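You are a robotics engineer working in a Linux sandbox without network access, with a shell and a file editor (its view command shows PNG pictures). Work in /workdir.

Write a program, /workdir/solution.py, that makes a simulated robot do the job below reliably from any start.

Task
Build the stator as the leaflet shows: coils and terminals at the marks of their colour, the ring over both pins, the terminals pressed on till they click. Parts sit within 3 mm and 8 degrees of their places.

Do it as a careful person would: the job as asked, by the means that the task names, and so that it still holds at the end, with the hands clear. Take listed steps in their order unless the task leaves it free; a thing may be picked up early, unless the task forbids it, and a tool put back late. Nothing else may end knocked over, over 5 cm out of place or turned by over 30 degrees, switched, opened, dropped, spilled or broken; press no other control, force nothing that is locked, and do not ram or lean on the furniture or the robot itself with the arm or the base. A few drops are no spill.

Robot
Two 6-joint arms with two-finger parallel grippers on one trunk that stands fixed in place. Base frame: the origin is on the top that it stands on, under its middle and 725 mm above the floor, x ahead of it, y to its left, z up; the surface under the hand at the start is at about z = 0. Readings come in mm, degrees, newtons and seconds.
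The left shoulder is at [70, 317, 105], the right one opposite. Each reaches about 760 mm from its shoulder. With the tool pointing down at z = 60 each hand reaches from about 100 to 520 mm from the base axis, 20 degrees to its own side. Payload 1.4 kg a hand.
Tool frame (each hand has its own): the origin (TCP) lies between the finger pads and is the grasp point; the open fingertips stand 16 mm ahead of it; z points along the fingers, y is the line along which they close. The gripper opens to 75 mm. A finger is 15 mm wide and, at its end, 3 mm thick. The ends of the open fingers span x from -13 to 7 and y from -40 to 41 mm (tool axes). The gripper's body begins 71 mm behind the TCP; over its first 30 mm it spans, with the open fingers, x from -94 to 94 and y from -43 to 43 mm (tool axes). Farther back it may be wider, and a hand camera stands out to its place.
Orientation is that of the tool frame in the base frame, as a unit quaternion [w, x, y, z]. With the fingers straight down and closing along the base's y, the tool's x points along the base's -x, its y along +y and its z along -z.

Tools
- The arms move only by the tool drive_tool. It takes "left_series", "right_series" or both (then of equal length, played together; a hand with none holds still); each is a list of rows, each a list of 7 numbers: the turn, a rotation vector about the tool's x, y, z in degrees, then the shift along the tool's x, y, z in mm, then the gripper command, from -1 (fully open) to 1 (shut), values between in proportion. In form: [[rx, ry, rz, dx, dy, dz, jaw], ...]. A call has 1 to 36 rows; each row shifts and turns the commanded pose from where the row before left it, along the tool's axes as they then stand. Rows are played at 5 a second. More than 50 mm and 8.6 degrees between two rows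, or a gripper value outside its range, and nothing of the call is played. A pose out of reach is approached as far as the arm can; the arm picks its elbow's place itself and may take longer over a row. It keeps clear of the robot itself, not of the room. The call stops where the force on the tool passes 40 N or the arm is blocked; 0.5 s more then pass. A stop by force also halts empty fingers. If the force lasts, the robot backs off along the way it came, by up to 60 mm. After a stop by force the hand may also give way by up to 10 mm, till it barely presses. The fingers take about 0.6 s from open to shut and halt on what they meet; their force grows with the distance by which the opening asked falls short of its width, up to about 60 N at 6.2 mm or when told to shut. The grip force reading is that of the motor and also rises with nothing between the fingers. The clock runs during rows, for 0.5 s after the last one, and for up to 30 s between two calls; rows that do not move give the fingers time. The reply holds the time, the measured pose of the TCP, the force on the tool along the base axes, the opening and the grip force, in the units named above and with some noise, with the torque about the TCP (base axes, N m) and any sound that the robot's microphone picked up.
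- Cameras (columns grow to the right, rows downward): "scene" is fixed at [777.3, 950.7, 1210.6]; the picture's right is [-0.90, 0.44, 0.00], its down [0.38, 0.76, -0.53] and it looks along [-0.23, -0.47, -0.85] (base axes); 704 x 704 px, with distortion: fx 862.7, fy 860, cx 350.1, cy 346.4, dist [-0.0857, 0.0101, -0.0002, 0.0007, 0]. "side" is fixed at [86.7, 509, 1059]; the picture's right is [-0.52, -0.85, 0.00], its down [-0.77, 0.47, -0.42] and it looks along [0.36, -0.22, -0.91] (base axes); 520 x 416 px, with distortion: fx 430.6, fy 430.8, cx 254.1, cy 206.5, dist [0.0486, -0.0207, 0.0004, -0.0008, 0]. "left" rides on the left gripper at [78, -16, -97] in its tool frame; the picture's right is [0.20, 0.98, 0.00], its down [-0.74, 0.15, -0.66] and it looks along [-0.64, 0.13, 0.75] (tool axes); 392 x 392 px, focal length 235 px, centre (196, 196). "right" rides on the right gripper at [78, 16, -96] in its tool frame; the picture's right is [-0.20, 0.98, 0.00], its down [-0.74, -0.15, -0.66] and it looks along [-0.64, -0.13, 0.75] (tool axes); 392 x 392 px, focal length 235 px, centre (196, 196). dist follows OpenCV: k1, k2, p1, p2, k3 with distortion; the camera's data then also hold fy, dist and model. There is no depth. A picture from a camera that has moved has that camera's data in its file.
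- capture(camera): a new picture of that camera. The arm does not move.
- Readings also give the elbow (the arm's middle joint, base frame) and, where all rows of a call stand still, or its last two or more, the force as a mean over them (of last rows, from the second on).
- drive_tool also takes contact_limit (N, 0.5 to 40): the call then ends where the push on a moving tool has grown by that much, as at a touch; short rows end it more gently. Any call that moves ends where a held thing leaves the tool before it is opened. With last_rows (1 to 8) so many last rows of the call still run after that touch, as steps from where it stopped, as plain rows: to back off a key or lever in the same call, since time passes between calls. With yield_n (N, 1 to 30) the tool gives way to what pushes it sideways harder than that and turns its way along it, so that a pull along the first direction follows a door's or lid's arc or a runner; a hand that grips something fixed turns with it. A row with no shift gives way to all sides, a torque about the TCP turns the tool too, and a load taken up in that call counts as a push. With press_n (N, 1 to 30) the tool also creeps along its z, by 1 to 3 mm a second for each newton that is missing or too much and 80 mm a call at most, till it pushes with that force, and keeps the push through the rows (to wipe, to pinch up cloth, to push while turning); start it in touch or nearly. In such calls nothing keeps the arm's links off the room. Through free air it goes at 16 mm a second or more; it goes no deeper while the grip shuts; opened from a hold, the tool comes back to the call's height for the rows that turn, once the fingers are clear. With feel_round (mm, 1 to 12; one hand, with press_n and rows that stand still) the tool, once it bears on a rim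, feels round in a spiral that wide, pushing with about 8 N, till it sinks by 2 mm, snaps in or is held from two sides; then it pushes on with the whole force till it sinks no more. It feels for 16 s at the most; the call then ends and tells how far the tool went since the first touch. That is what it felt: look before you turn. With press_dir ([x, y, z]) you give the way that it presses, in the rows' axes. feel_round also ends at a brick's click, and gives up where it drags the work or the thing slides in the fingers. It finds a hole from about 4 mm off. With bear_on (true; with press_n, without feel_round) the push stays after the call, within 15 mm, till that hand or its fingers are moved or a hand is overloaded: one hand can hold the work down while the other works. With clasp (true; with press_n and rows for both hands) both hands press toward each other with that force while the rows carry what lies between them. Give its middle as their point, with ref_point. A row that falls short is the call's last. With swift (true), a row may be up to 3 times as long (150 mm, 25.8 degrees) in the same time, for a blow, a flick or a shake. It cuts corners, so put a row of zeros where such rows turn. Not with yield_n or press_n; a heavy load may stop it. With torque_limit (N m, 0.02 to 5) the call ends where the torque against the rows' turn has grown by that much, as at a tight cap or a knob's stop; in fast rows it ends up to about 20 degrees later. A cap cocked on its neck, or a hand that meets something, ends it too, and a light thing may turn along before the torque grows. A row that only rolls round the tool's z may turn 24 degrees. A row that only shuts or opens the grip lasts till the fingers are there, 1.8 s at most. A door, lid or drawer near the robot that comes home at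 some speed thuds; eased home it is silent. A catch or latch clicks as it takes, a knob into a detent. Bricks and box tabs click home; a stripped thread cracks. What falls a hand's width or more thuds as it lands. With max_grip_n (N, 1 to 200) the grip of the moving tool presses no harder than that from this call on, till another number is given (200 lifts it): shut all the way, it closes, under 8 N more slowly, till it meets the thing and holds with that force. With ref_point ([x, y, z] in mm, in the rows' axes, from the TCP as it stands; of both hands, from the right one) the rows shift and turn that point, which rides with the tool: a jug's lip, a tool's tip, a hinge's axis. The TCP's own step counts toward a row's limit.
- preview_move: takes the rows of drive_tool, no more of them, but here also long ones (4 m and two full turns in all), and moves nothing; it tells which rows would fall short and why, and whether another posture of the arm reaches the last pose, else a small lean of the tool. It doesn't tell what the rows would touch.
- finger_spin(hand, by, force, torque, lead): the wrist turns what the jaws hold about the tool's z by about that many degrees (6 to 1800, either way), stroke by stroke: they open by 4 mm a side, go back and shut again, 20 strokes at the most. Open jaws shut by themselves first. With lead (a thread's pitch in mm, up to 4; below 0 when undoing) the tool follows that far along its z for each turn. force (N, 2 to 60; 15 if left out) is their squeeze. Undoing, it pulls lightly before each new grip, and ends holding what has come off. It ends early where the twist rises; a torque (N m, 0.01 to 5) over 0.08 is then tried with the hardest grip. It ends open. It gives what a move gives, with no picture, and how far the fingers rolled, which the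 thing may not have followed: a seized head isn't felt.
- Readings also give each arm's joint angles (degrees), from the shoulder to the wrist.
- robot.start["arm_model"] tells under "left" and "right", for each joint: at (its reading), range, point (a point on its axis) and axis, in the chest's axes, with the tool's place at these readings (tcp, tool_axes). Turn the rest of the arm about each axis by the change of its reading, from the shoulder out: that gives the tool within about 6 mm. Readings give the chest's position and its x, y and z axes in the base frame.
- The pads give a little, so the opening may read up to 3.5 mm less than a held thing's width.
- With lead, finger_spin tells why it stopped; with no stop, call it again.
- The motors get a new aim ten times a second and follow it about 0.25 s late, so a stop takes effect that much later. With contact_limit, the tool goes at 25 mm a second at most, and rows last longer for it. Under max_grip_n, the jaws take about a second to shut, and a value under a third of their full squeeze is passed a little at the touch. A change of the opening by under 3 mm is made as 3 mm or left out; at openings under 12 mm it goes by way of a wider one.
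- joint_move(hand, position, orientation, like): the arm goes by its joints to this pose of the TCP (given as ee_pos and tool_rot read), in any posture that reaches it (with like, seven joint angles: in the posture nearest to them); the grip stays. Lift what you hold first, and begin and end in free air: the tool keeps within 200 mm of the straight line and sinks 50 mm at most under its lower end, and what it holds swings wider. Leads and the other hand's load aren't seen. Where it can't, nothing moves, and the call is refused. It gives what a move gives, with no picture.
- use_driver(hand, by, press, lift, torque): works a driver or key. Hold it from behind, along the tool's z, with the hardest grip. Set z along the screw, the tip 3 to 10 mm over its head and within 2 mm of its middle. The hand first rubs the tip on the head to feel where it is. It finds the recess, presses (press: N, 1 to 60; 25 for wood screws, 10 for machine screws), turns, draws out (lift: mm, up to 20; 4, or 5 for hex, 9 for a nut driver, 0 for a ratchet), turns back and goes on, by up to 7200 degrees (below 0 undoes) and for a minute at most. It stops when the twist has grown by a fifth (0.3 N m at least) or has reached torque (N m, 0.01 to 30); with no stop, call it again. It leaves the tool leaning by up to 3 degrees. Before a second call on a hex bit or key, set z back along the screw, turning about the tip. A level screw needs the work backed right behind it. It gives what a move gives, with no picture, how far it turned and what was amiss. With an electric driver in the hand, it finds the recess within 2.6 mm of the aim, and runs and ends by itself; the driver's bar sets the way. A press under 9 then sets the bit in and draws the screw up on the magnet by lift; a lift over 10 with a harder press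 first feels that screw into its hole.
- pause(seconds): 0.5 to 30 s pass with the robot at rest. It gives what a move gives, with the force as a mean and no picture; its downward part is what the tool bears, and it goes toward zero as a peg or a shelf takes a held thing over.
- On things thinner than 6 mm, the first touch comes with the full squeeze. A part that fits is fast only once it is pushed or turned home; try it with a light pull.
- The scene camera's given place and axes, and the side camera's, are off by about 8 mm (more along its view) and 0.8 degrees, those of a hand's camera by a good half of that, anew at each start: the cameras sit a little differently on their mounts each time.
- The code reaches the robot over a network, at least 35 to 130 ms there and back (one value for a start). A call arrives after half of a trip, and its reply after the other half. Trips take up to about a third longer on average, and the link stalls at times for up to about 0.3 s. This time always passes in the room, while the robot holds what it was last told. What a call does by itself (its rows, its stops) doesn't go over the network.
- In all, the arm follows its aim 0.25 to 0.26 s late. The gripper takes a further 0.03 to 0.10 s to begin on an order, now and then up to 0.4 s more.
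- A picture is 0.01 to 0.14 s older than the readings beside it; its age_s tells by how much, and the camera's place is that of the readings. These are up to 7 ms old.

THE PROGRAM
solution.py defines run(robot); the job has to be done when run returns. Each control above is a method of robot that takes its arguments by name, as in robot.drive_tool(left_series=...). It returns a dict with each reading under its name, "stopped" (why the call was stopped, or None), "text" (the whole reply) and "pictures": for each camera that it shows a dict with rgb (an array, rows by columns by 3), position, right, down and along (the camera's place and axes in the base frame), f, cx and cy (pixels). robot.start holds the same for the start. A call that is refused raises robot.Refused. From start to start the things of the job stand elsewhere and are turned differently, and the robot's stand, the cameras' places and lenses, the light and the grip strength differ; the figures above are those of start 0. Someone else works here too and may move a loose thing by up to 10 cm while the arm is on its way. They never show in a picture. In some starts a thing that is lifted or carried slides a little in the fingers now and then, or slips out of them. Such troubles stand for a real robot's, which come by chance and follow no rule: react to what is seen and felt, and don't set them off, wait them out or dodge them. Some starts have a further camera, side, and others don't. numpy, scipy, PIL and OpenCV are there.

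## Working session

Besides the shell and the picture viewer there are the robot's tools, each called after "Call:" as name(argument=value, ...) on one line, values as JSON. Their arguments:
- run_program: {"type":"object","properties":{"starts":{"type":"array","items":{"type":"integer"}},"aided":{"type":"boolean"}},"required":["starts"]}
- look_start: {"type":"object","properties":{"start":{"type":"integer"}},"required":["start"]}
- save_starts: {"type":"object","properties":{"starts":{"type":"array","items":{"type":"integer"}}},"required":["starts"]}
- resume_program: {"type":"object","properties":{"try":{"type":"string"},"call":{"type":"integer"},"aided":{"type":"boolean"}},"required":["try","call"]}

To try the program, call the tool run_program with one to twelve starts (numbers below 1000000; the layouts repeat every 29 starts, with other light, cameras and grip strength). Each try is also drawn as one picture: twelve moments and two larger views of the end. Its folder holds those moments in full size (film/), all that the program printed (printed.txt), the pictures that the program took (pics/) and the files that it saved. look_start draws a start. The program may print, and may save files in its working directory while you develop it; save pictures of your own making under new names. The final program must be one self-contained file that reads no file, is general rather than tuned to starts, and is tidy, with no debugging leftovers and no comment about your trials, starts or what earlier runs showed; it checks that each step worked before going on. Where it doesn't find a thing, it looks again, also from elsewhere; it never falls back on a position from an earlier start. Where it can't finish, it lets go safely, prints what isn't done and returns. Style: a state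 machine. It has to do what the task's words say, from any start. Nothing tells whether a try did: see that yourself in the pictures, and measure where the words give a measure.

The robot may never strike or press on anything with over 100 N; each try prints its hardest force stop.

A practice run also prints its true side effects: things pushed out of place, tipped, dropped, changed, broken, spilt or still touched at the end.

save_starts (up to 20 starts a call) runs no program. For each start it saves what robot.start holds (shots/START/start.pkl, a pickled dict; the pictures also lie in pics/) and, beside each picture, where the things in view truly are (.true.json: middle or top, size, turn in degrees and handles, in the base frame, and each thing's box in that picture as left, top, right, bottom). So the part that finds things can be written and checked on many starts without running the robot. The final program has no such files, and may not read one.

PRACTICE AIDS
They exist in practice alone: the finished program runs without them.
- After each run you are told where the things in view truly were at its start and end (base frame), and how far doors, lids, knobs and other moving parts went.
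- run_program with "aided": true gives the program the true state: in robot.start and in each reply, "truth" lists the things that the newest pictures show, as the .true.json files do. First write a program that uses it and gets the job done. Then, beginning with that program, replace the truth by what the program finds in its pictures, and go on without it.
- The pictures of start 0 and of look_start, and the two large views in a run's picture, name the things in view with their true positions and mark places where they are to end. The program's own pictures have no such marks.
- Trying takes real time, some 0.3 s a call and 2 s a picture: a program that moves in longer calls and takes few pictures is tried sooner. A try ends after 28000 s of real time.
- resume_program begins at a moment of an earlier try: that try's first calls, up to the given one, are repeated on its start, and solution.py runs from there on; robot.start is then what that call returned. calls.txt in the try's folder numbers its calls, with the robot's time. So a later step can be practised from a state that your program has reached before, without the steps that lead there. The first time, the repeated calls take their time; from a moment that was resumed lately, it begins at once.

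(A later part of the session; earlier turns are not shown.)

```bash
cd /workdir; cat src/j_worker.py
```

```text
# ---------------------------------------------------------------------------------------------- moving and looking

WRISTS = np.array([turn(-lean * Y) @ turn(tilt * X) @ turn(roll * Z) @ FLIP for lean in range(-30, 61, 15)
                   for tilt in range(-40, 41, 20) for roll in range(-105, 106, 30)])
SIGHT = np.array([0, -0.28, 0.96])


class Trouble(Exception):
    """A step didn't work."""


class Worker:
    """An arm at the bench: it travels, looks, and takes and lets go of parts."""

    def __init__(self, arm, world):
        self.arm, self.world = arm, world
        self.held = None
        self.in_hand = np.eye(4)
        self.chance = np.random.default_rng(0)

    @property
    def load(self):
        return None if self.held is None else apply(self.in_hand, self.held.shape.edges[::12, 0])

    def drive(self, path, **options):
        stopped = self.arm.drive(path, **options)
        if stopped:
            note("STOPPED", stopped[:110], self.arm.read("ft_force"))
        if self.held and (self.arm.width < 8 or "left the tool" in (stopped or "")):
            part, self.held = self.held, None
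            part.pose = self.arm.pose @ self.in_hand
            self.world.lose(part)
            raise Trouble(f"the {part} has slipped out")
        return stopped

    def travel(self, goal):
        arm, obstacles = self.arm, Obstacles(self.world, self.held)
        if not slack(goal) > -2:
            raise Trouble("a pose is out of reach")
        arm.anchor()
        for leeway in (1, 1, 4, 8):
            path, barred = plan_path(arm, obstacles, goal, arm.span, self.load, leeway), len(arm.barred)
            if path and not self.drive(path + [goal]):
                return
            if path and len(arm.barred) == barred:
                raise Trouble("the arm was stopped on its way")
        raise Trouble("there is no clear way")

    def look(self):
        view = self.arm.look()
        if self.held:
            self.held.pose = view.hand @ self.in_hand
        return view

    def viewpoints(self, point, distance):
        """The clear postures in which the camera sees a point from that far, and how steeply it looks down in each."""
        arm, obstacles = self.arm, Obstacles(self.world, self.held)
        hands = shift(point) @ turn(bearing(point - arm.base) * Z) @ WRISTS @ shift(-apply(arm.eye, distance * SIGHT))
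        joints, towards = arm.joints_for(hands), (hands @ arm.eye)[:, :3, 3] - point
        keep = (slack(joints) > 3) & (towards[:, 2] > 0.3 * distance) & (flying_height(arm, joints, arm.span, self.load) > CRUISE)
        if keep.any():
            sight_line = apply(arm.eye, np.linspace(20, distance - 70, 12)[:, None] * SIGHT)
            keep[keep] = ((travel_depths(arm, obstacles, joints[keep], arm.span, self.load).max(-1) < 0)
                          & (obstacles.depth(hands[keep], sight_line, 2) < 0))
        return joints[keep], towards[keep, 2] / distance

    def look_at(self, point, distance, anew=False):
        """Takes a picture of a point, from about that far and as steeply as may be; anew, from another side than now."""
        if not self.held:
            self.arm.open_to(70)
        options = []
        for factor in (0.75, 1, 1.25, 1.55, 1.9):
            for joints, steepness in zip(*self.viewpoints(point, factor * distance)):
                way = abs(norm(joints - self.arm.aim) - 130 * anew) / (30 if anew else 80)
                options.append((joints, way + 8 * (1 - steepness) + 4 * abs(np.log(factor)) + self.chance.uniform(0, 0.6)))
        if not options:
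            raise Trouble("the camera can't get there")
        self.travel(min(options, key=lambda option: option[1])[0])
        return self.look()

    def see_housing(self, view, sigma=(8, 8, 8, 2, 2, 2), reaches=(5, 3, 2, 1.5)):
        """The housing's pose by a view, or None."""
        view = view.among([(part.shape, part.pose) for part in self.world.parts])
        guess = self.world.housing
        for search in (False, True):
            if search:
                pose = find_housing(view, guess[:2, 3] - 170, guess[:2, 3] + 170)[1]
                guess = pose @ turn(180 * Z) if pose[:3, 0] @ guess[:3, 0] < 0 else pose
                sigma, reaches = (15, 15, 15, 4, 4, 4), (7, 5, 3, 2, 1.5)
            pose, share, length = fit_pose([(view, housing_shape())], guess, sigma, reaches)
            if share > 0.3 and length > 150 and colour_agreement(view, housing_shape(), pose) > 0.4:
                return pose
        return None

    def learn(self, view, housing):
        """Takes a sighting of the housing into the arm's calibration."""
        self.arm.sightings.append((view.joints, inverse(view.pose) @ housing))
        self.world.housing = self.arm.calibrate(self.world.housing)
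        self.arm.placed(view)

    def line(self, pose, mm=12, shake=False, **options):
        """Moves the hand straight to a pose. Returns why it stopped early, or None."""
        arm = self.arm
        start = arm.hand_pose(arm.aim)
        count = int(norm(pose[:3, 3] - start[:3, 3]) / mm) + 1
        path = list(arm.joints_for(np.array([between(start, pose, (row + 1) / count) for row in range(count)])))
        if not slack(np.array(path)).min() > -2:
            raise Trouble("a pose is out of reach")
        return self.drive(path[:-1] + shaken(path[-1]) if shake else path, **options)

    def lift(self, height, **options):
        """Moves the hand straight up or down, as far as the arm allows."""
        arm = self.arm
        steps = np.linspace(0, height, int(abs(height) / 8) + 2)[1:]
        path = arm.joints_for(np.array([raised(arm.hand_pose(arm.aim), step) for step in steps]))
        self.drive(list(itertools.takewhile(lambda joints: slack(joints) > -1, path)) or [arm.aim], **options)

    def settle(self, pose, tolerance=0.9):
        """Brings the hand to a pose in free air, as closely as the joints' friction allows."""
        arm = self.arm
        for _ in range(3):
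            if self.line(pose, shake=True):
                raise Trouble("the hand was stopped")
            arm.aim, arm.adrift = arm.aim + 0.8 * (arm.joints - arm.aim), True
            note("  settle", difference(arm.pose, pose))
            if norm(difference(arm.pose, pose)[:3] * [1, 1, 0.5]) < tolerance:
                break

    def lower(self, pose):
        """Lowers the hand to a pose, and makes up for what it falls short."""
        aim = pose
        for _ in range(3):
            stopped = self.line(aim, 6, contact_limit=10)
            gap = difference(pose, self.arm.pose)[:3]
            note("  lower", -gap, self.arm.read("ft_force"))
            if stopped and gap[2] < -4.5:
                raise Trouble("something is under the fingers")
            if stopped or norm(gap * [0.6, 0.6, 1]) < 1.1:
                break
            aim = shift(gap) @ aim

    def inspect(self, view, part):
        self.world.observe(view, part)
        if part not in self.world.parts:
            raise Trouble(f"the {part} isn't where it was")

    def look_closely(self, part):
        self.inspect(self.look_at(part.place, 125 + 1.5 * part.shape.radius), part)

    def hover(self, part, goals):
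        """Brings the open hand over a part until the plan for it stands. Returns the move, or None if there is none."""
        arm, move = self.arm, None
        for attempt in range(6):
            move = plan_move(self.world, arm, part, goals, favourite=move and move.grasp)
            if move is None:
                return None
            gap = difference(raised(move.hand, HOVER), arm.hand_pose(arm.aim))
            note("take", part, part.place, part.pose[2, :3], bearing(part.pose[:3, 0]), part.quality, "grasp", grasps_of(part.kind).index(move.grasp), move.goal, move.cost, gap)
            if attempt and norm(gap[:3]) < 12 and norm(gap[3:]) < 14:
                return move
            arm.open_to(move.grasp.opening + 16)
            self.travel(arm.joints_for(raised(move.hand, HOVER)))
            self.inspect(self.look(), part)
        raise Trouble(f"the {part} can't be made out")

    def take(self, part, move):
        """Grips a part from the hover and lifts it."""
        arm, grasp = self.arm, move.grasp
        arm.open_to(grasp.opening)
        self.settle(raised(move.hand, 18), 2.5)
        self.lower(move.hand)
        arm.grip(0)
        note("shut", arm.width, arm.read("grasp_force"), arm.read("ft_force"))
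        if not -4.5 < arm.width - grasp.width < 2.5:
            self.let_go(grasp.opening)
            raise Trouble(f"the {part} isn't gripped")
        self.held, self.in_hand = part, inverse(grasp.pose)
        gap = apply(inverse(arm.pose), move.hand[:3, 3]) * [1, 0, 1]
        self.in_hand = shift(gap) @ self.in_hand
        self.lift(HOVER + 8)
        self.check_hold(self.look())
        note("in hand", difference(self.in_hand, inverse(grasp.pose)))

    def check_hold(self, view):
        """Measures how the held part lies in the hand; if it has slid, it is sought more widely."""
        part, own = self.held, view.moved(inverse(view.hand))
        sigma = (2, 0.7, 0.4 if part.kind == "terminal" else 2, 1.5, 6, 1.5)
        found = refined(own, replace(part, pose=self.in_hand), sigma, (6, 4, 2.5, 1.5))
        slid = [turn(angle * Y) @ shift([x, 0, z]) @ self.in_hand for angle, x, z in
                ((15, 0, 0), (-15, 0, 0), (32, 0, 0), (-32, 0, 0), (0, 0, 5), (0, 5, 0), (0, -5, 0))]
        for pose in slid:
            other = refined(own, replace(part, pose=shift(10 * Z) @ pose @ shift(-10 * self.in_hand[2, :3])), (3, 0.7, 3, 1.5, 10, 1.5), (5, 3, 1.5))
            found = other if other.quality > 1.3 * found.quality + 10 else found
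        note("hold", found.quality, difference(found.pose, self.in_hand), self.arm.width)
        if found.quality:
            self.in_hand = found.pose
        part.pose = view.hand @ self.in_hand

    def drag(self, part):
        """Rakes a part nearer that lies too far to be gripped."""
        arm = self.arm
        arm.open_to(0)
        for attempt in range(2):
            plan = plan_drag(self.world, arm, part)
            if plan is None:
                raise Trouble(f"there is no way to take the {part}")
            hand, stroke = plan
            note("drag", part, part.place, stroke, hand[:3, 3], arm.joints_for(hand))
            self.travel(arm.joints_for(raised(hand, HOVER)))
            if not attempt:
                self.inspect(self.look(), part)
        self.settle(raised(hand, 22), 2.5)
        stopped = self.line(raised(hand, -3), 3, contact_limit=5)
        note("  down", stopped, difference(arm.pose, hand))
        self.line(shift(stroke) @ arm.hand_pose(arm.aim), 5, contact_limit=20)
        note("  raked", difference(arm.pose, hand), arm.read("ft_force"))
        self.line(shift(-4 * stroke / norm(stroke) + 4 * Z) @ arm.hand_pose(arm.aim))
        self.lift(HOVER)
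        part.pose, part.detail = shift(stroke) @ part.pose, 0.0

    def push_down(self, point, force):
        """Presses on a point with the nearly shut fingertips."""
        arm, obstacles = self.arm, Obstacles(self.world)
        hands = shift(point) @ spin(2, np.arange(0, 360, 15.0)) @ FLIP @ shift([-0.6, 0, -16])
        joints = arm.joints_for(hands)
        depths = np.where(slack(joints) > 4, arm_depth(arm, obstacles, np.nan_to_num(joints), 7, 1).clip(-10), np.inf)
        hand = hands[(depths + norm(np.nan_to_num(joints) - arm.aim, axis=1) / 50).argmin()]
        arm.open_to(7)
        self.travel(arm.joints_for(raised(hand, 30)))
        self.settle(raised(hand, 12))
        self.line(raised(hand, 1), 4, contact_limit=5)
        self.drive([arm.aim] * 12, press_n=force)
        note("pushed", difference(arm.pose, hand), arm.clicks)
        self.lift(HOVER + 8)

    def carry(self, pose, **options):
        """Moves the held part straight to a pose."""
        return self.line(pose @ inverse(self.in_hand), **options)

    def feel_in(self, force, radius):
        """Presses the held part straight down, feeling round for its hole."""
        arm = self.arm
        return self.drive([arm.aim] * 2, press_n=force, feel_round=radius, press_dir=(-arm.pose[2, :3]).tolist())

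    def let_go(self, width):
        """Opens the fingers and lifts them clear."""
        arm = self.arm
        if self.held:
            self.held.pose, self.held = arm.pose @ self.in_hand, None
        arm.grip(width)
        self.lift(HOVER)
```

```bash
cd /workdir; cat src/a_geometry.py src/b_shape.py src/c_models.py
```

```text
"""Builds the stator: twelve coils into the housing, the ring over its pins, three terminals onto the ring.

Lengths are in mm and angles in degrees. A pose is a 4 x 4 matrix, in the base frame unless said otherwise.
"""
import copy
import heapq
import itertools
import re
from contextlib import suppress
from dataclasses import dataclass, replace
from functools import cached_property, lru_cache

import cv2
import numpy as np
from scipy.optimize import least_squares
from scipy.spatial import ConvexHull
from scipy.spatial.transform import Rotation

# ---------------------------------------------------------------------------------------------- geometry

X, Y, Z = np.eye(3)
norm = np.linalg.norm


def turn(vector):
    """The pose that turns by a rotation vector."""
    pose = np.eye(4)
    pose[:3, :3] = cv2.Rodrigues(np.radians(np.asarray(vector, float)))[0]
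    return pose


def shift(vector):
    pose = np.eye(4)
    pose[:3, 3] = vector
    return pose


def inverse(pose):
    return np.linalg.inv(pose)


def apply(pose, points):
    return np.asarray(points, float) @ pose[:3, :3].T + pose[:3, 3]


def rotation_vector(pose):
    return Rotation.from_matrix(pose[:3, :3]).as_rotvec(degrees=True)


def nudge(pose, step):
    """Shifts a pose by step[:3] and turns it about its own origin by step[3:], both in the outer axes."""
    result = turn(step[3:]) @ pose
    result[:3, 3] = pose[:3, 3] + step[:3]
    return result


def difference(pose, origin):
    """The step that nudges origin into pose."""
    return np.r_[pose[:3, 3] - origin[:3, 3], rotation_vector(pose @ inverse(origin))]


def between(start, end, share):
    return nudge(start, share * difference(end, start))


def raised(pose, height):
    return shift(height * Z) @ pose


def bearing(vector):
    return np.degrees(np.arctan2(vector[1], vector[0]))


def polar(radius, angle, z=0.0):
    return np.array([radius * np.cos(np.radians(angle)), radius * np.sin(np.radians(angle)), z])


def angle_between(a, b):
    return np.degrees(np.arccos(np.clip(a @ b / norm(a) / norm(b), -1, 1)))


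def wrap(angle):
    return (angle + 180) % 360 - 180


def ramp(value, zero, one):
    return np.clip((value - zero) / (one - zero), 0, 1)


def grid(*axes):
    return np.stack(np.meshgrid(*axes), -1).astype(float)
# ---------------------------------------------------------------------------------------------- shapes

RED, YELLOW, BLUE, COPPER, GREY, DARK, BRASS, TABLE, NOTHING = range(9)
COLOURS = {RED: "red", YELLOW: "yellow", BLUE: "blue"}


class Shape:
    """A rigid body made of convex blocks, each given by its corners and its material."""

    def __init__(self, blocks, spacing=1.5):
        self.blocks = [(np.asarray(corners, float), material) for corners, material in blocks]
        self.spacing = spacing
        self.materials = np.array([material for _, material in blocks])
        self.corners = np.vstack([corners for corners, _ in self.blocks])
        self.radius = norm(self.corners, axis=1).max()
        self.hulls = [ConvexHull(corners) for corners, _ in self.blocks]
        faces = [np.unique(hull.equations.round(4) + 0.0, axis=0) for hull in self.hulls]
        most = max(map(len, faces))
        self.planes = np.array([np.resize(planes, (most, 4)) for planes in faces], np.float32)
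        self.middles = np.array([(corners.min(0) + corners.max(0)) / 2 for corners, _ in self.blocks])
        self.radii = np.array([norm(corners - middle, axis=1).max() for (corners, _), middle in zip(self.blocks, self.middles)])

    @cached_property
    def edges(self):
        """Points along the edges that lie in no other block, with the edge's direction, its faces' normals and its material."""
        rows = []
        for (corners, material), hull in zip(self.blocks, self.hulls):
            for face, neighbours in enumerate(hull.neighbors):
                for opposite, other in enumerate(neighbours):
                    normals = hull.equations[[face, other], :3]
                    if other > face and normals[0] @ normals[1] < 0.9999:
                        a, b = corners[np.delete(hull.simplices[face], opposite)]
                        count = max(1, round(norm(b - a) / self.spacing))
                        rows += [[a + (b - a) * (k + 0.5) / count, (b - a) / norm(b - a), *normals, [material] * 3] for k in range(count)]
        rows = np.array(rows)
        return rows[self.distance(rows[:, 0]) > -0.05]

    def distance(self, points):
        """How far the points lie outside the body at least; below zero inside it."""
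        heights = points.astype(np.float32) @ self.planes[..., :3].reshape(-1, 3).T + self.planes[..., 3].ravel()
        return heights.reshape(len(points), *self.planes.shape[:2]).max(2).min(1)

    def cast(self, origin, rays):
        """Range, material and normal where each unit ray first meets the body."""
        ranges, materials, normals = np.full(len(rays), np.inf), np.full(len(rays), NOTHING), np.zeros((len(rays), 3))
        offsets = self.middles - origin
        ray, block = np.nonzero(rays @ offsets.T > np.sqrt(np.maximum((offsets ** 2).sum(1) - self.radii ** 2, 0)))
        planes = self.planes[block]
        slope = np.einsum("nfk,nk->nf", planes[..., :3], rays[ray].astype(np.float32))
        slope[slope == 0] = 1e-9
        crossing = -(self.planes[..., :3] @ origin + self.planes[..., 3]).astype(np.float32)[block] / slope
        entries = np.where(slope < 0, crossing, -np.inf)
        entry = entries.max(1)
        hits = np.flatnonzero((entry > 0) & (entry < np.where(slope > 0, crossing, np.inf).min(1)))
        hits = hits[np.argsort(-entry[hits])]
        ranges[ray[hits]] = entry[hits]
        materials[ray[hits]] = self.materials[block[hits]]
        normals[ray[hits]] = planes[hits, entries[hits].argmax(1), :3]
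        return ranges, materials, normals


def prism(outline, low, high):
    return [[x, y, z] for x, y in outline for z in (low, high)]


def box(x0, x1, y0, y1, z0, z1):
    return prism(itertools.product((x0, x1), (y0, y1)), z0, z1)


def mirrored(outline):
    """An outline together with its mirror image in y; points on the axis are kept once."""
    return [*outline, *((x, -y) for x, y in outline if y)]


def cylinder(radius, low, high, centre=(0, 0), sides=16):
    return prism([polar(radius, 360 * k / sides)[:2] + centre[:2] for k in range(sides)], low, high)


def annulus(inner, outer, low, high, material, sides=36):
    angles = np.linspace(0, 360, sides + 1)
    return [(prism([polar(radius, angle)[:2] for radius in (inner, outer) for angle in pair], low, high), material)
            for pair in zip(angles, angles[1:])]
# ---------------------------------------------------------------------------------------------- the parts

FLOOR, RIM, COIL_TOP, PIN_TOP, RING_TOP, POST_TOP = 20.0, 59.0, 71.0, 85.0, 82.7, 97.0
PINS = (-15, -135)
POSTS = {RED: 50, YELLOW: 90, BLUE: 130}


def slot_colour(slot):
    return slot // 2 % 3


def turned_blocks(angle, blocks):
    return [(apply(turn(angle * Z), corners), material) for corners, material in blocks]


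@lru_cache(None)
def housing_shape():
    """Its origin is on the table under its middle; x points to the first red mark."""
    def wall(outline):
        return prism(outline(0), FLOOR, RIM - 0.9) + [[x, y, RIM] for x, y in outline(0.9)], GREY

    def flank(side):
        return wall(lambda cut: [(65.5 + 0.7 * cut, side * (3.9 + cut)), (70.4 + cut, side * (6.4 + 1.3 * cut)), (77.05, side * 8.2),
                                 polar(77.5, side * 15)[:2], polar(65.8 + cut, side * 15)[:2]])

    back = wall(lambda cut: mirrored([(70.4 + cut, 6.4 + 1.3 * cut), (77.05, 8.2), (77.5, 0)]))
    blocks = annulus(30.3, 72, 10, FLOOR, GREY, 24)
    for slot in range(12):
        mark = box(71.9, 76.9, -7.95, 7.95, RIM - 1, RIM + 0.3), slot_colour(slot)
        blocks += turned_blocks(30 * slot, [flank(1), flank(-1), back, mark])
    return Shape(blocks, 2.5)


@lru_cache(None)
def labels_shape():
    """The marks run on down the housing's outside."""
    return Shape([block for slot in range(12) for block in turned_blocks(30 * slot, [(box(76, 78.5, -9, 9, RIM - 19, RIM - 2), slot_colour(slot))])])


@lru_cache(None)
def pins_shape():
    return Shape([(cylinder(2.4, RIM, PIN_TOP - 2, polar(71.5, angle), 8) + cylinder(1.4, RIM, PIN_TOP, polar(71.5, angle), 8), GREY)
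                  for angle in PINS])


@lru_cache(None)
def coil_shape(colour):
    """x points to the dovetail and z to the end with the rib."""
    winding = [[x, y * (half - cut), z * height] for x, half in ((-12.5, 8), (2.1, 12)) for cut, height in ((0, 17), (5, 22.5))
               for y in (-1, 1) for z in (-1, 1)]
    return Shape([(box(-14.5, -12.5, -9.65, 9.65, -25.5, 25.5), colour), (box(2.1, 4.1, -14.4, 14.4, -25.5, 25.5), colour),
                  (box(-12.5, 2.1, -2.75, 2.75, 22.5, 25.5), colour), (winding, COPPER),
                  (box(-17.5, -14.5, -8.9, 8.9, -16, 13.2), GREY),
                  (prism(mirrored([(4.1, 14.7), (10.4, 16.3), (12.5, 3.2)]), -16, 13.2), GREY),
                  (prism(mirrored([(12.5, 3.2), (17.5, 5.6)]), -16, 13.2), GREY)])


@lru_cache(None)
def ring_shape():
    """Its origin is in the middle of its underside, and its axes are the housing's when it is in place."""
    outside = [polar(7, angle)[:2] + [71.5, 0] for angle in range(-90, 91, 30)] + [(58, y) for y in np.linspace(9.4, -9.4, 5)]
    hole = [polar(3.2, angle)[:2] + [71.5, 0] for angle in range(-90, 270, 30)]
    ear = [(prism([outside[k - 1], outside[k], hole[k - 1], hole[k]], 0, 5.7), GREY) for k in range(12)]
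    top = RING_TOP - COIL_TOP
    blocks = annulus(40.1, 62, 0, top, GREY, 48) + [block for angle in PINS for block in turned_blocks(angle, ear)]
    for colour, angle in POSTS.items():
        blocks += [(cylinder(9.25, top - 1, top + 0.4, polar(51, angle)), colour),
                   (cylinder(2.5, top, POST_TOP - COIL_TOP, polar(51, angle), 8), BRASS)]
    return Shape(blocks, 2.0)


@lru_cache(None)
def terminal_shape(colour):
    """z points from the socket to the brass tip."""
    return Shape([(cylinder(7.6, -14, 7.9, sides=20), colour), (cylinder(2.2, 7.9, 14, sides=8), BRASS)], 1.2)


@lru_cache(200)
def finger_shape(width):
    """Both fingers in the tool frame. A level gives z, the front and back x, and the inner and outer y."""
    levels = [(16, 6.5, -5.35, 0, 2.94), (-10, 6.6, -28.4, 0.74, 7.47), (-25, 6.8, -40.5, 1.77, 13.4), (-45, 6.3, -65, 3.2, 22.4)]
    blocks = []
    for side in (-1, 1):
        cuts = [[[x, side * (width / 2 + y), level[0]] for x in level[1:3] for y in level[3:]] for level in levels]
        blocks += [(lower + upper, DARK) for lower, upper in zip(cuts, cuts[1:])]
    return Shape(blocks)


@lru_cache(None)
def gripper_shape():
    """What carries the fingers."""
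    return Shape([(box(-94, 8, -46, 46, -101, -66), DARK), (box(-80, 8, -62, 62, -66, -45), DARK)])


@lru_cache(None)
def leaflet_shape(margin=0):
    """Its origin is in the middle of its foot, and x points to the reader."""
    section = ((margin, 0), (margin - 150, 260 + margin), (-190 - margin, 0))
    return Shape([([[x, y, z] for x, z in section for y in (-208 - margin, 208 + margin)], DARK)])
```

```bash
cd /workdir; cat src/d_view.py src/e_kinematics.py
```

```text
# ---------------------------------------------------------------------------------------------- pictures


class View:
    """A picture with its camera's pose, and the bodies known to stand in it as (shape, pose) pairs."""

    def __init__(self, picture, pose=None, bodies=()):
        self.rgb = np.asarray(picture["rgb"], np.float32)
        self.focal = np.array([picture["f"], picture.get("fy", picture["f"])])
        self.centre = np.array([picture["cx"], picture["cy"]]) - 0.5
        self.dist = np.array(picture.get("dist", np.zeros(5)), float)
        self.pose = stated_pose(picture) if pose is None else pose
        self.bodies = list(bodies)

    def among(self, bodies):
        """The same view with further bodies in it."""
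        view = copy.copy(self)
        view.likeness, view.bodies = self.likeness, self.bodies + list(bodies)
        return view

    def moved(self, motion):
        view = self.among([])
        view.pose, view.bodies = motion @ self.pose, [(shape, motion @ pose) for shape, pose in self.bodies]
        return view

    def project(self, points):
        local = apply(inverse(self.pose), points)
        flat = local[..., :2] / np.maximum(local[..., 2:], 1)
        square = np.minimum((flat ** 2).sum(-1, keepdims=True), 2)
        pixels = flat * (1 + square * (self.dist[0] + square * self.dist[1])) * self.focal + self.centre
        return np.where(local[..., 2:] > 1, pixels, -1e4)

    def rays(self, pixels):
        bent = flat = (np.asarray(pixels, float) - self.centre) / self.focal
        for _ in range(4 * self.dist.any()):
            square = (flat ** 2).sum(-1, keepdims=True)
            flat = bent / (1 + square * (self.dist[0] + square * self.dist[1]))
        rays = np.concatenate([flat, np.ones_like(flat[..., :1])], -1) @ self.pose[:3, :3].T
        return rays / norm(rays, axis=-1, keepdims=True)

    def at_height(self, pixels, z):
        rays = self.rays(pixels)
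        return self.pose[:3, 3] + rays * (z - self.pose[2, 3]) / np.minimum(rays[..., 2:], -1e-3)

    def inside(self, pixels, margin=0):
        return ((pixels >= margin) & (pixels <= np.array(self.rgb.shape[1::-1]) - 1 - margin)).all(-1)

    def cast(self, shape, pose, pixels):
        back = inverse(pose)
        return shape.cast(apply(back, self.pose[:3, 3]), self.rays(pixels) @ back[:3, :3].T)

    def scale(self, point):
        """Pixels to the mm at a point."""
        return self.focal[0] / max(apply(inverse(self.pose), point)[2], 1)

    def free_range(self, pixels):
        """How far each pixel sees before a known body is in the way."""
        ranges, rays = np.full(len(pixels), np.inf), self.rays(pixels)
        for shape, pose in self.bodies:
            back = inverse(pose)
            eye, local = apply(back, self.pose[:3, 3]), rays @ back[:3, :3].T
            near = np.flatnonzero(norm(np.cross(local, eye), axis=1) < shape.radius)
            if len(near):
                ranges[near] = np.minimum(ranges[near], shape.cast(eye, local[near])[0])
        return ranges

    def uncovered(self, materials=range(NOTHING)):
        """For each pixel, 1 where no known block of these materials lies in it or next to it, else 0."""
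        covered = np.zeros(self.rgb.shape[:2], np.uint8)
        for shape, pose in self.bodies:
            for corners, material in shape.blocks:
                pixels = self.project(apply(pose, corners)) if material in materials else np.zeros((0, 2))
                pixels = pixels[pixels[:, 0] != -1e4].clip(-3000, 3000)
                if len(pixels) > 2:
                    cv2.fillConvexPoly(covered, cv2.convexHull(np.int32(pixels.round())), 1)
        return np.float32(1 - cv2.dilate(covered, np.ones((7, 7))))

    def shows(self, points, margin=0):
        """Which points lie in the picture with nothing known before them."""
        pixels = self.project(points)
        seen = self.inside(pixels, margin)
        seen[seen] = self.free_range(pixels[seen]) > norm(points[seen] - self.pose[:3, 3], axis=1) - 2
        return seen

    @cached_property
    def likeness(self):
        """For each pixel, from 0 to 1, how much it looks like each material."""
        rgb = cv2.GaussianBlur(self.rgb, (0, 0), 0.5)
        hue, _, value = np.moveaxis(cv2.cvtColor(rgb, cv2.COLOR_RGB2HSV), -1, 0)
        colour = (value - rgb.min(-1)) / (value + 12)

        def hues(middle, half, soft):
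            return ramp(abs(wrap(hue - middle)), half + soft, half)

        green = ramp(np.log(cv2.GaussianBlur(rgb, (0, 0), 0.8) + 10) @ np.float32([-0.5, 1, -0.5]), 0.05, 0.1) * hues(130, 50, 20)
        usual = np.percentile(value[green > 0.5], 60) if (green > 0.5).sum() > 2000 else 140
        table = green * ramp(value, 0.5 * usual, 0.65 * usual)
        grey = ramp(colour, 0.38, 0.26) * (1 - table)
        return np.stack([hues(-2, 11, 6) * ramp(colour, 0.22, 0.38), hues(50, 9, 6) * ramp(colour, 0.26, 0.42),
                         hues(222, 14, 10) * ramp(colour, 0.18, 0.34), hues(26, 12, 6) * ramp(colour, 0.25, 0.4),
                         grey, grey * ramp(value, 170, 110), hues(42, 18, 10) * ramp(colour, 0.1, 0.25), table,
                         np.ones_like(hue)], -1).astype(np.float32)


def stated_pose(picture):
    pose = shift(picture["position"])
    pose[:3, :3] = Rotation.from_matrix(np.transpose([picture["right"], picture["down"], picture["along"]])).as_matrix()
    return pose


def sample(image, pixels):
    pixels = np.asarray(pixels, np.float32)
    return cv2.remap(image, pixels[..., 0], pixels[..., 1], cv2.INTER_LINEAR)


def visible_edges(view, shape, pose):
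    """The edge points of a shape that the view shows: place, pixel, normal in the picture, material on either side."""
    points, directions, first, second, own = np.moveaxis(shape.edges, 1, 0)
    eye = apply(inverse(pose), view.pose[:3, 3])
    facing = [((eye - points) * normals).sum(1) > 0 for normals in (first, second)]
    keep = ((facing[0] != facing[1]) | (facing[0] & ((first * second).sum(1) < 0.8))) & ~np.isin(own[:, 0], (COPPER, BRASS))
    points, directions = points[keep], directions[keep]
    pixels = view.project(apply(pose, points))
    along = view.project(apply(pose, points + 0.1 * directions)) - pixels
    length = norm(along, axis=1) / 0.1
    keep = view.inside(pixels, 4) & (length > 0.1)
    points, pixels, length = points[keep], pixels[keep], length[keep]
    normals = along[keep][:, ::-1] * [-10, 10] / length[:, None]
    ranges = norm(points - eye, axis=1)
    slack = 0.02 * ranges
    sides = [view.cast(shape, pose, pixels + side * 0.4 * normals) for side in (-1, 1)]
    (range0, material0, normal0), (range1, material1, normal1) = sides
    nearest = np.minimum(range0, range1)
    keep = (abs(nearest - ranges) < slack) & ((material0 != material1) | ((normal0 * normal1).sum(1) < 0.8)
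                                              | (np.maximum(range0, range1) > nearest + 6))
    for side in (-2, 2):
        keep[keep] = view.free_range((pixels + side * normals)[keep]) > (ranges - slack)[keep]
    return points[keep], pixels[keep], normals[keep], np.c_[material0, material1][keep], (length * shape.spacing)[keep]


def measure_edges(view, shape, pose, reach):
    """Finds the picture's edge within reach pixels of each visible edge point: point, normal, place on it, weight."""
    points, pixels, normals, materials, lengths = visible_edges(view, shape, pose)
    if not len(points):
        return points, normals, np.zeros(0), np.zeros(0), 0.0
    steps = np.arange(-reach - 1.5, reach + 1.6, 0.5)
    line = pixels[:, None] + steps[:, None] * normals[:, None]
    sideways = 0.8 * normals[:, None, ::-1] * [-1, 1]
    profile = sum(sample(view.rgb, line + side * sideways) for side in (-1, 0, 1)) / 3
    slope = norm(profile[:, 2:] - profile[:, :-2], axis=-1)[:, 1:-1]
    looks = np.concatenate([sample(np.ascontiguousarray(view.likeness[..., k:k + 3]), line) for k in (0, 3, 6)], -1)
    index = np.arange(len(points))
    before, after = looks[index, :-6, materials[:, 0]], looks[index, 6:, materials[:, 1]]
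    agreement = (0.1 + before) * (0.1 + after)
    for side, (own, beyond) in enumerate(((0, np.s_[6:]), (1, np.s_[:-6]))):
        coloured = (materials[:, own] <= BLUE) & (materials[:, 1 - side] != materials[:, own])
        agreement[coloured] *= 1.1 - 0.8 * looks[index, beyond, materials[:, own]][coloured]
    peaks = (slope[:, 1:-1] >= slope[:, :-2]) & (slope[:, 1:-1] > slope[:, 2:])
    contrast = slope[:, 1:-1] / (profile[:, 3:-3].mean(-1) + 30)
    quality = peaks * agreement * contrast ** 2 / (contrast ** 2 + 0.2 ** 2)
    best = (quality * np.exp(-0.5 * (steps[3:-3] / reach) ** 2)).argmax(1)
    low, middle, high = (slope[index, best + k] for k in range(3))
    offset = steps[3:-3][best] + 0.25 * np.clip((low - high) / np.minimum(low - 2 * middle + high, -1e-3), -1, 1)
    spans = np.minimum(lengths / 2, 1)
    return points, normals, (pixels * normals).sum(1) + offset, np.minimum(quality[index, best], 1) * spans, spans.sum()


def fit_pose(shots, pose, sigma, reaches=(5, 3, 2, 1.5), prior=None):
    """Refines a pose by the edges in shots, which are (view, shape) pairs; sigma says how far it may lie from prior.

    Returns the pose, the share of the expected edges that were found on it, and their length in pixels.
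    """
    prior = pose if prior is None else prior
    stiffness = np.diag(1 / np.asarray(sigma, float) ** 2)
    share = length = 0.0
    for reach in reaches:
        found = [(view, *measure_edges(view, shape, pose, reach)) for view, shape in shots]
        expected = sum(item[-1] for item in found)
        if expected < 5:
            return pose, 0.0, 0.0
        for scale in reach * np.array([0.7, 0.4, 0.3, 0.3]):
            matrix, pull, length = stiffness.copy(), stiffness @ difference(prior, pose), 0.0
            for view, points, normals, places, weights, _ in found:
                world = apply(pose, points)
                local = apply(inverse(view.pose), world)
                errors = places - (view.project(world) * normals).sum(1)
                scaled = normals * view.focal / local[:, 2:]
                gradient = np.c_[scaled, -(scaled * local[:, :2]).sum(1) / local[:, 2]] @ view.pose[:3, :3].T
                jacobian = np.c_[gradient, np.radians(np.cross(world - pose[:3, 3], gradient))]
                trust = weights / (1 + (errors / scale) ** 2) ** 2 / max(0.7, scale) ** 2
                matrix += jacobian.T @ (jacobian * trust[:, None])
                pull += jacobian.T @ (trust * errors)
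                length += weights @ np.exp(-0.5 * (errors / 0.7) ** 2)
            pose = nudge(pose, np.linalg.solve(matrix, pull))
        share = length / expected
    return pose, share, 2 * length


MATERIAL_WEIGHTS = np.array([1, 1, 1, 0.6, 0.4, 0.4, 0.6, 0, 0])


def match(view, shape, poses, reach):
    """Slides a shape's picture about by up to reach mm, for each of several poses at one place.

    Returns (score, pose) pairs, the best first. The score is the area in mm2 that looks as it should.
    """
    place = poses[0][:3, 3]
    scale = view.scale(place)
    step = np.clip(shape.radius * scale / 13, 1, 4)
    half, spare = int(1.15 * shape.radius * scale / step) + 1, int(reach * scale / step) + 1
    middle = view.project(place)
    span = np.arange(-half - spare, half + spare + 1) * step
    window = middle + grid(span, span)
    pixels = window[spare:-spare, spare:-spare]
    clear = view.free_range(window.reshape(-1, 2)).reshape(window.shape[:2]) > norm(place - view.pose[:3, 3]) - 10
    looks = {}
    for material in np.unique(shape.materials):
        likeness = sample(cv2.GaussianBlur(view.likeness[..., material], (0, 0), step / 2.5), window)
        looks[material] = np.float32((2 * likeness - 0.8) * MATERIAL_WEIGHTS[material] * (clear & view.inside(window)))
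    found = []
    for pose in poses:
        materials = view.cast(shape, pose, pixels.reshape(-1, 2))[1].reshape(pixels.shape[:2])
        scores = sum(cv2.matchTemplate(look, np.float32(materials == material), cv2.TM_CCORR) for material, look in looks.items())
        row, column = np.unravel_index(scores.argmax(), scores.shape)
        ray = view.rays(middle + step * (np.array([column, row]) - spare))
        offset = place - view.pose[:3, 3]
        distance = offset[2] / ray[2] if ray[2] < -0.4 else norm(offset)
        found.append((scores.max() * (step / scale) ** 2, shift(distance * ray - offset) @ pose))
    return sorted(found, key=lambda item: -item[0])


def colour_agreement(view, shape, pose):
    """The share of a shape's visible coloured faces that look their colour."""
    span = np.linspace(-1, 1, 61) * 1.15 * shape.radius * view.scale(pose[:3, 3])
    pixels = (view.project(pose[:3, 3]) + grid(span, span)).reshape(-1, 2)
    pixels = pixels[view.inside(pixels)]
    ranges, materials, _ = view.cast(shape, pose, pixels)
    keep = materials <= BLUE
    keep[keep] = view.free_range(pixels[keep]) > ranges[keep] - 2
    columns, rows = pixels[keep].round().astype(int).T
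    return view.likeness[rows, columns, materials[keep]].sum() / (keep.sum() + 3)
# ---------------------------------------------------------------------------------------------- kinematics

LOWEST = np.array([-148, -88, 2, -88, -88, -118.0])
HIGHEST = np.array([148, 118, 175, 88, 88, 118.0])
JOINT_AXES = (2, 1, 1, 1, 0, 2)
JOINT_ZEROS = (0, 0, 90, 90, 0, 0)
LINKS = ([20, 0, 0], [0, 0, 264], [245, 0, 60], [0, 0, -74], [0, 0, 0])
FLIP = np.diag([-1.0, 1, -1, 1])
TOOL = FLIP @ shift([44, 0, 166.3])
MASSES = ((1, 1.5, [0, 0, 132]), (2, 1.0, [122, 0, 30]), (3, 0.45, [0, 0, -37]), (4, 0.4, [0, 0, 0]), (5, 0.7, [-5, 0, -70]))


def spin(axis, angles):
    """Turns about one coordinate axis, for any array of angles."""
    angles = np.radians(angles)
    poses = np.tile(np.eye(4), (*np.shape(angles), 1, 1))
    a, b = (axis + 1) % 3, (axis + 2) % 3
    poses[..., a, a] = poses[..., b, b] = np.cos(angles)
    poses[..., b, a], poses[..., a, b] = np.sin(angles), -np.sin(angles)
    return poses


def link_poses(base, joints):
    poses = [np.eye(4)]
    for k, offset in enumerate((base, *LINKS)):
        poses.append(poses[-1] @ shift(offset) @ spin(JOINT_AXES[k], joints[..., k] - JOINT_ZEROS[k]))
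    return poses[1:]


def tool_pose(base, joints):
    return link_poses(base, joints)[-1] @ TOOL


def solve_joints(base, poses):
    """The joint angles that give tool poses, not a number where the arm is too short."""
    wrist = shift(-base) @ poses @ inverse(TOOL)
    swing = np.degrees(np.arctan2(wrist[..., 1, 3], wrist[..., 0, 3]))
    wrist = spin(2, -swing) @ wrist
    pitch = np.arctan2(wrist[..., 0, 2], wrist[..., 2, 2])
    x = wrist[..., 0, 3] - LINKS[3][2] * np.sin(pitch) - LINKS[0][0]
    z = wrist[..., 2, 3] - LINKS[3][2] * np.cos(pitch)
    upper, fore = norm(LINKS[1]), norm(LINKS[2])
    cosine = (x ** 2 + z ** 2 - upper ** 2 - fore ** 2) / (2 * upper * fore)
    bend = np.arccos(np.where(abs(cosine) <= 1, cosine, np.nan))
    shoulder = np.arctan2(x, z) - np.arctan2(fore * np.sin(bend), upper + fore * cosine)
    elbow = bend + np.arctan2(LINKS[2][2], LINKS[2][0])
    rest = [shoulder, elbow, pitch + np.pi - shoulder - elbow, np.arcsin(np.clip(-wrist[..., 1, 2], -1, 1)),
            np.arctan2(wrist[..., 1, 0], wrist[..., 1, 1])]
    return np.stack([swing, *np.degrees(rest)], -1)


def slack(joints):
    """How many degrees the joints stay from their nearest limit; the elbow's is the straight arm."""
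    room = np.minimum(joints - LOWEST, HIGHEST - joints)
    room[..., 2] = np.minimum(room[..., 2], joints[..., 2] - 18)
    return np.nan_to_num(room.min(-1), nan=-99)


def gravity_torques(base, joints):
    links = link_poses(base, joints)
    torques = np.zeros(np.shape(joints))
    for link, mass, middle in MASSES:
        place = (links[link] @ [*middle, 1])[..., :3]
        for k in range(1, link + 1):
            lever = np.cross(links[k][..., :3, JOINT_AXES[k]], place - links[k][..., :3, 3])
            torques[..., k] -= 0.00981 * mass * lever[..., 2]
    return torques
```

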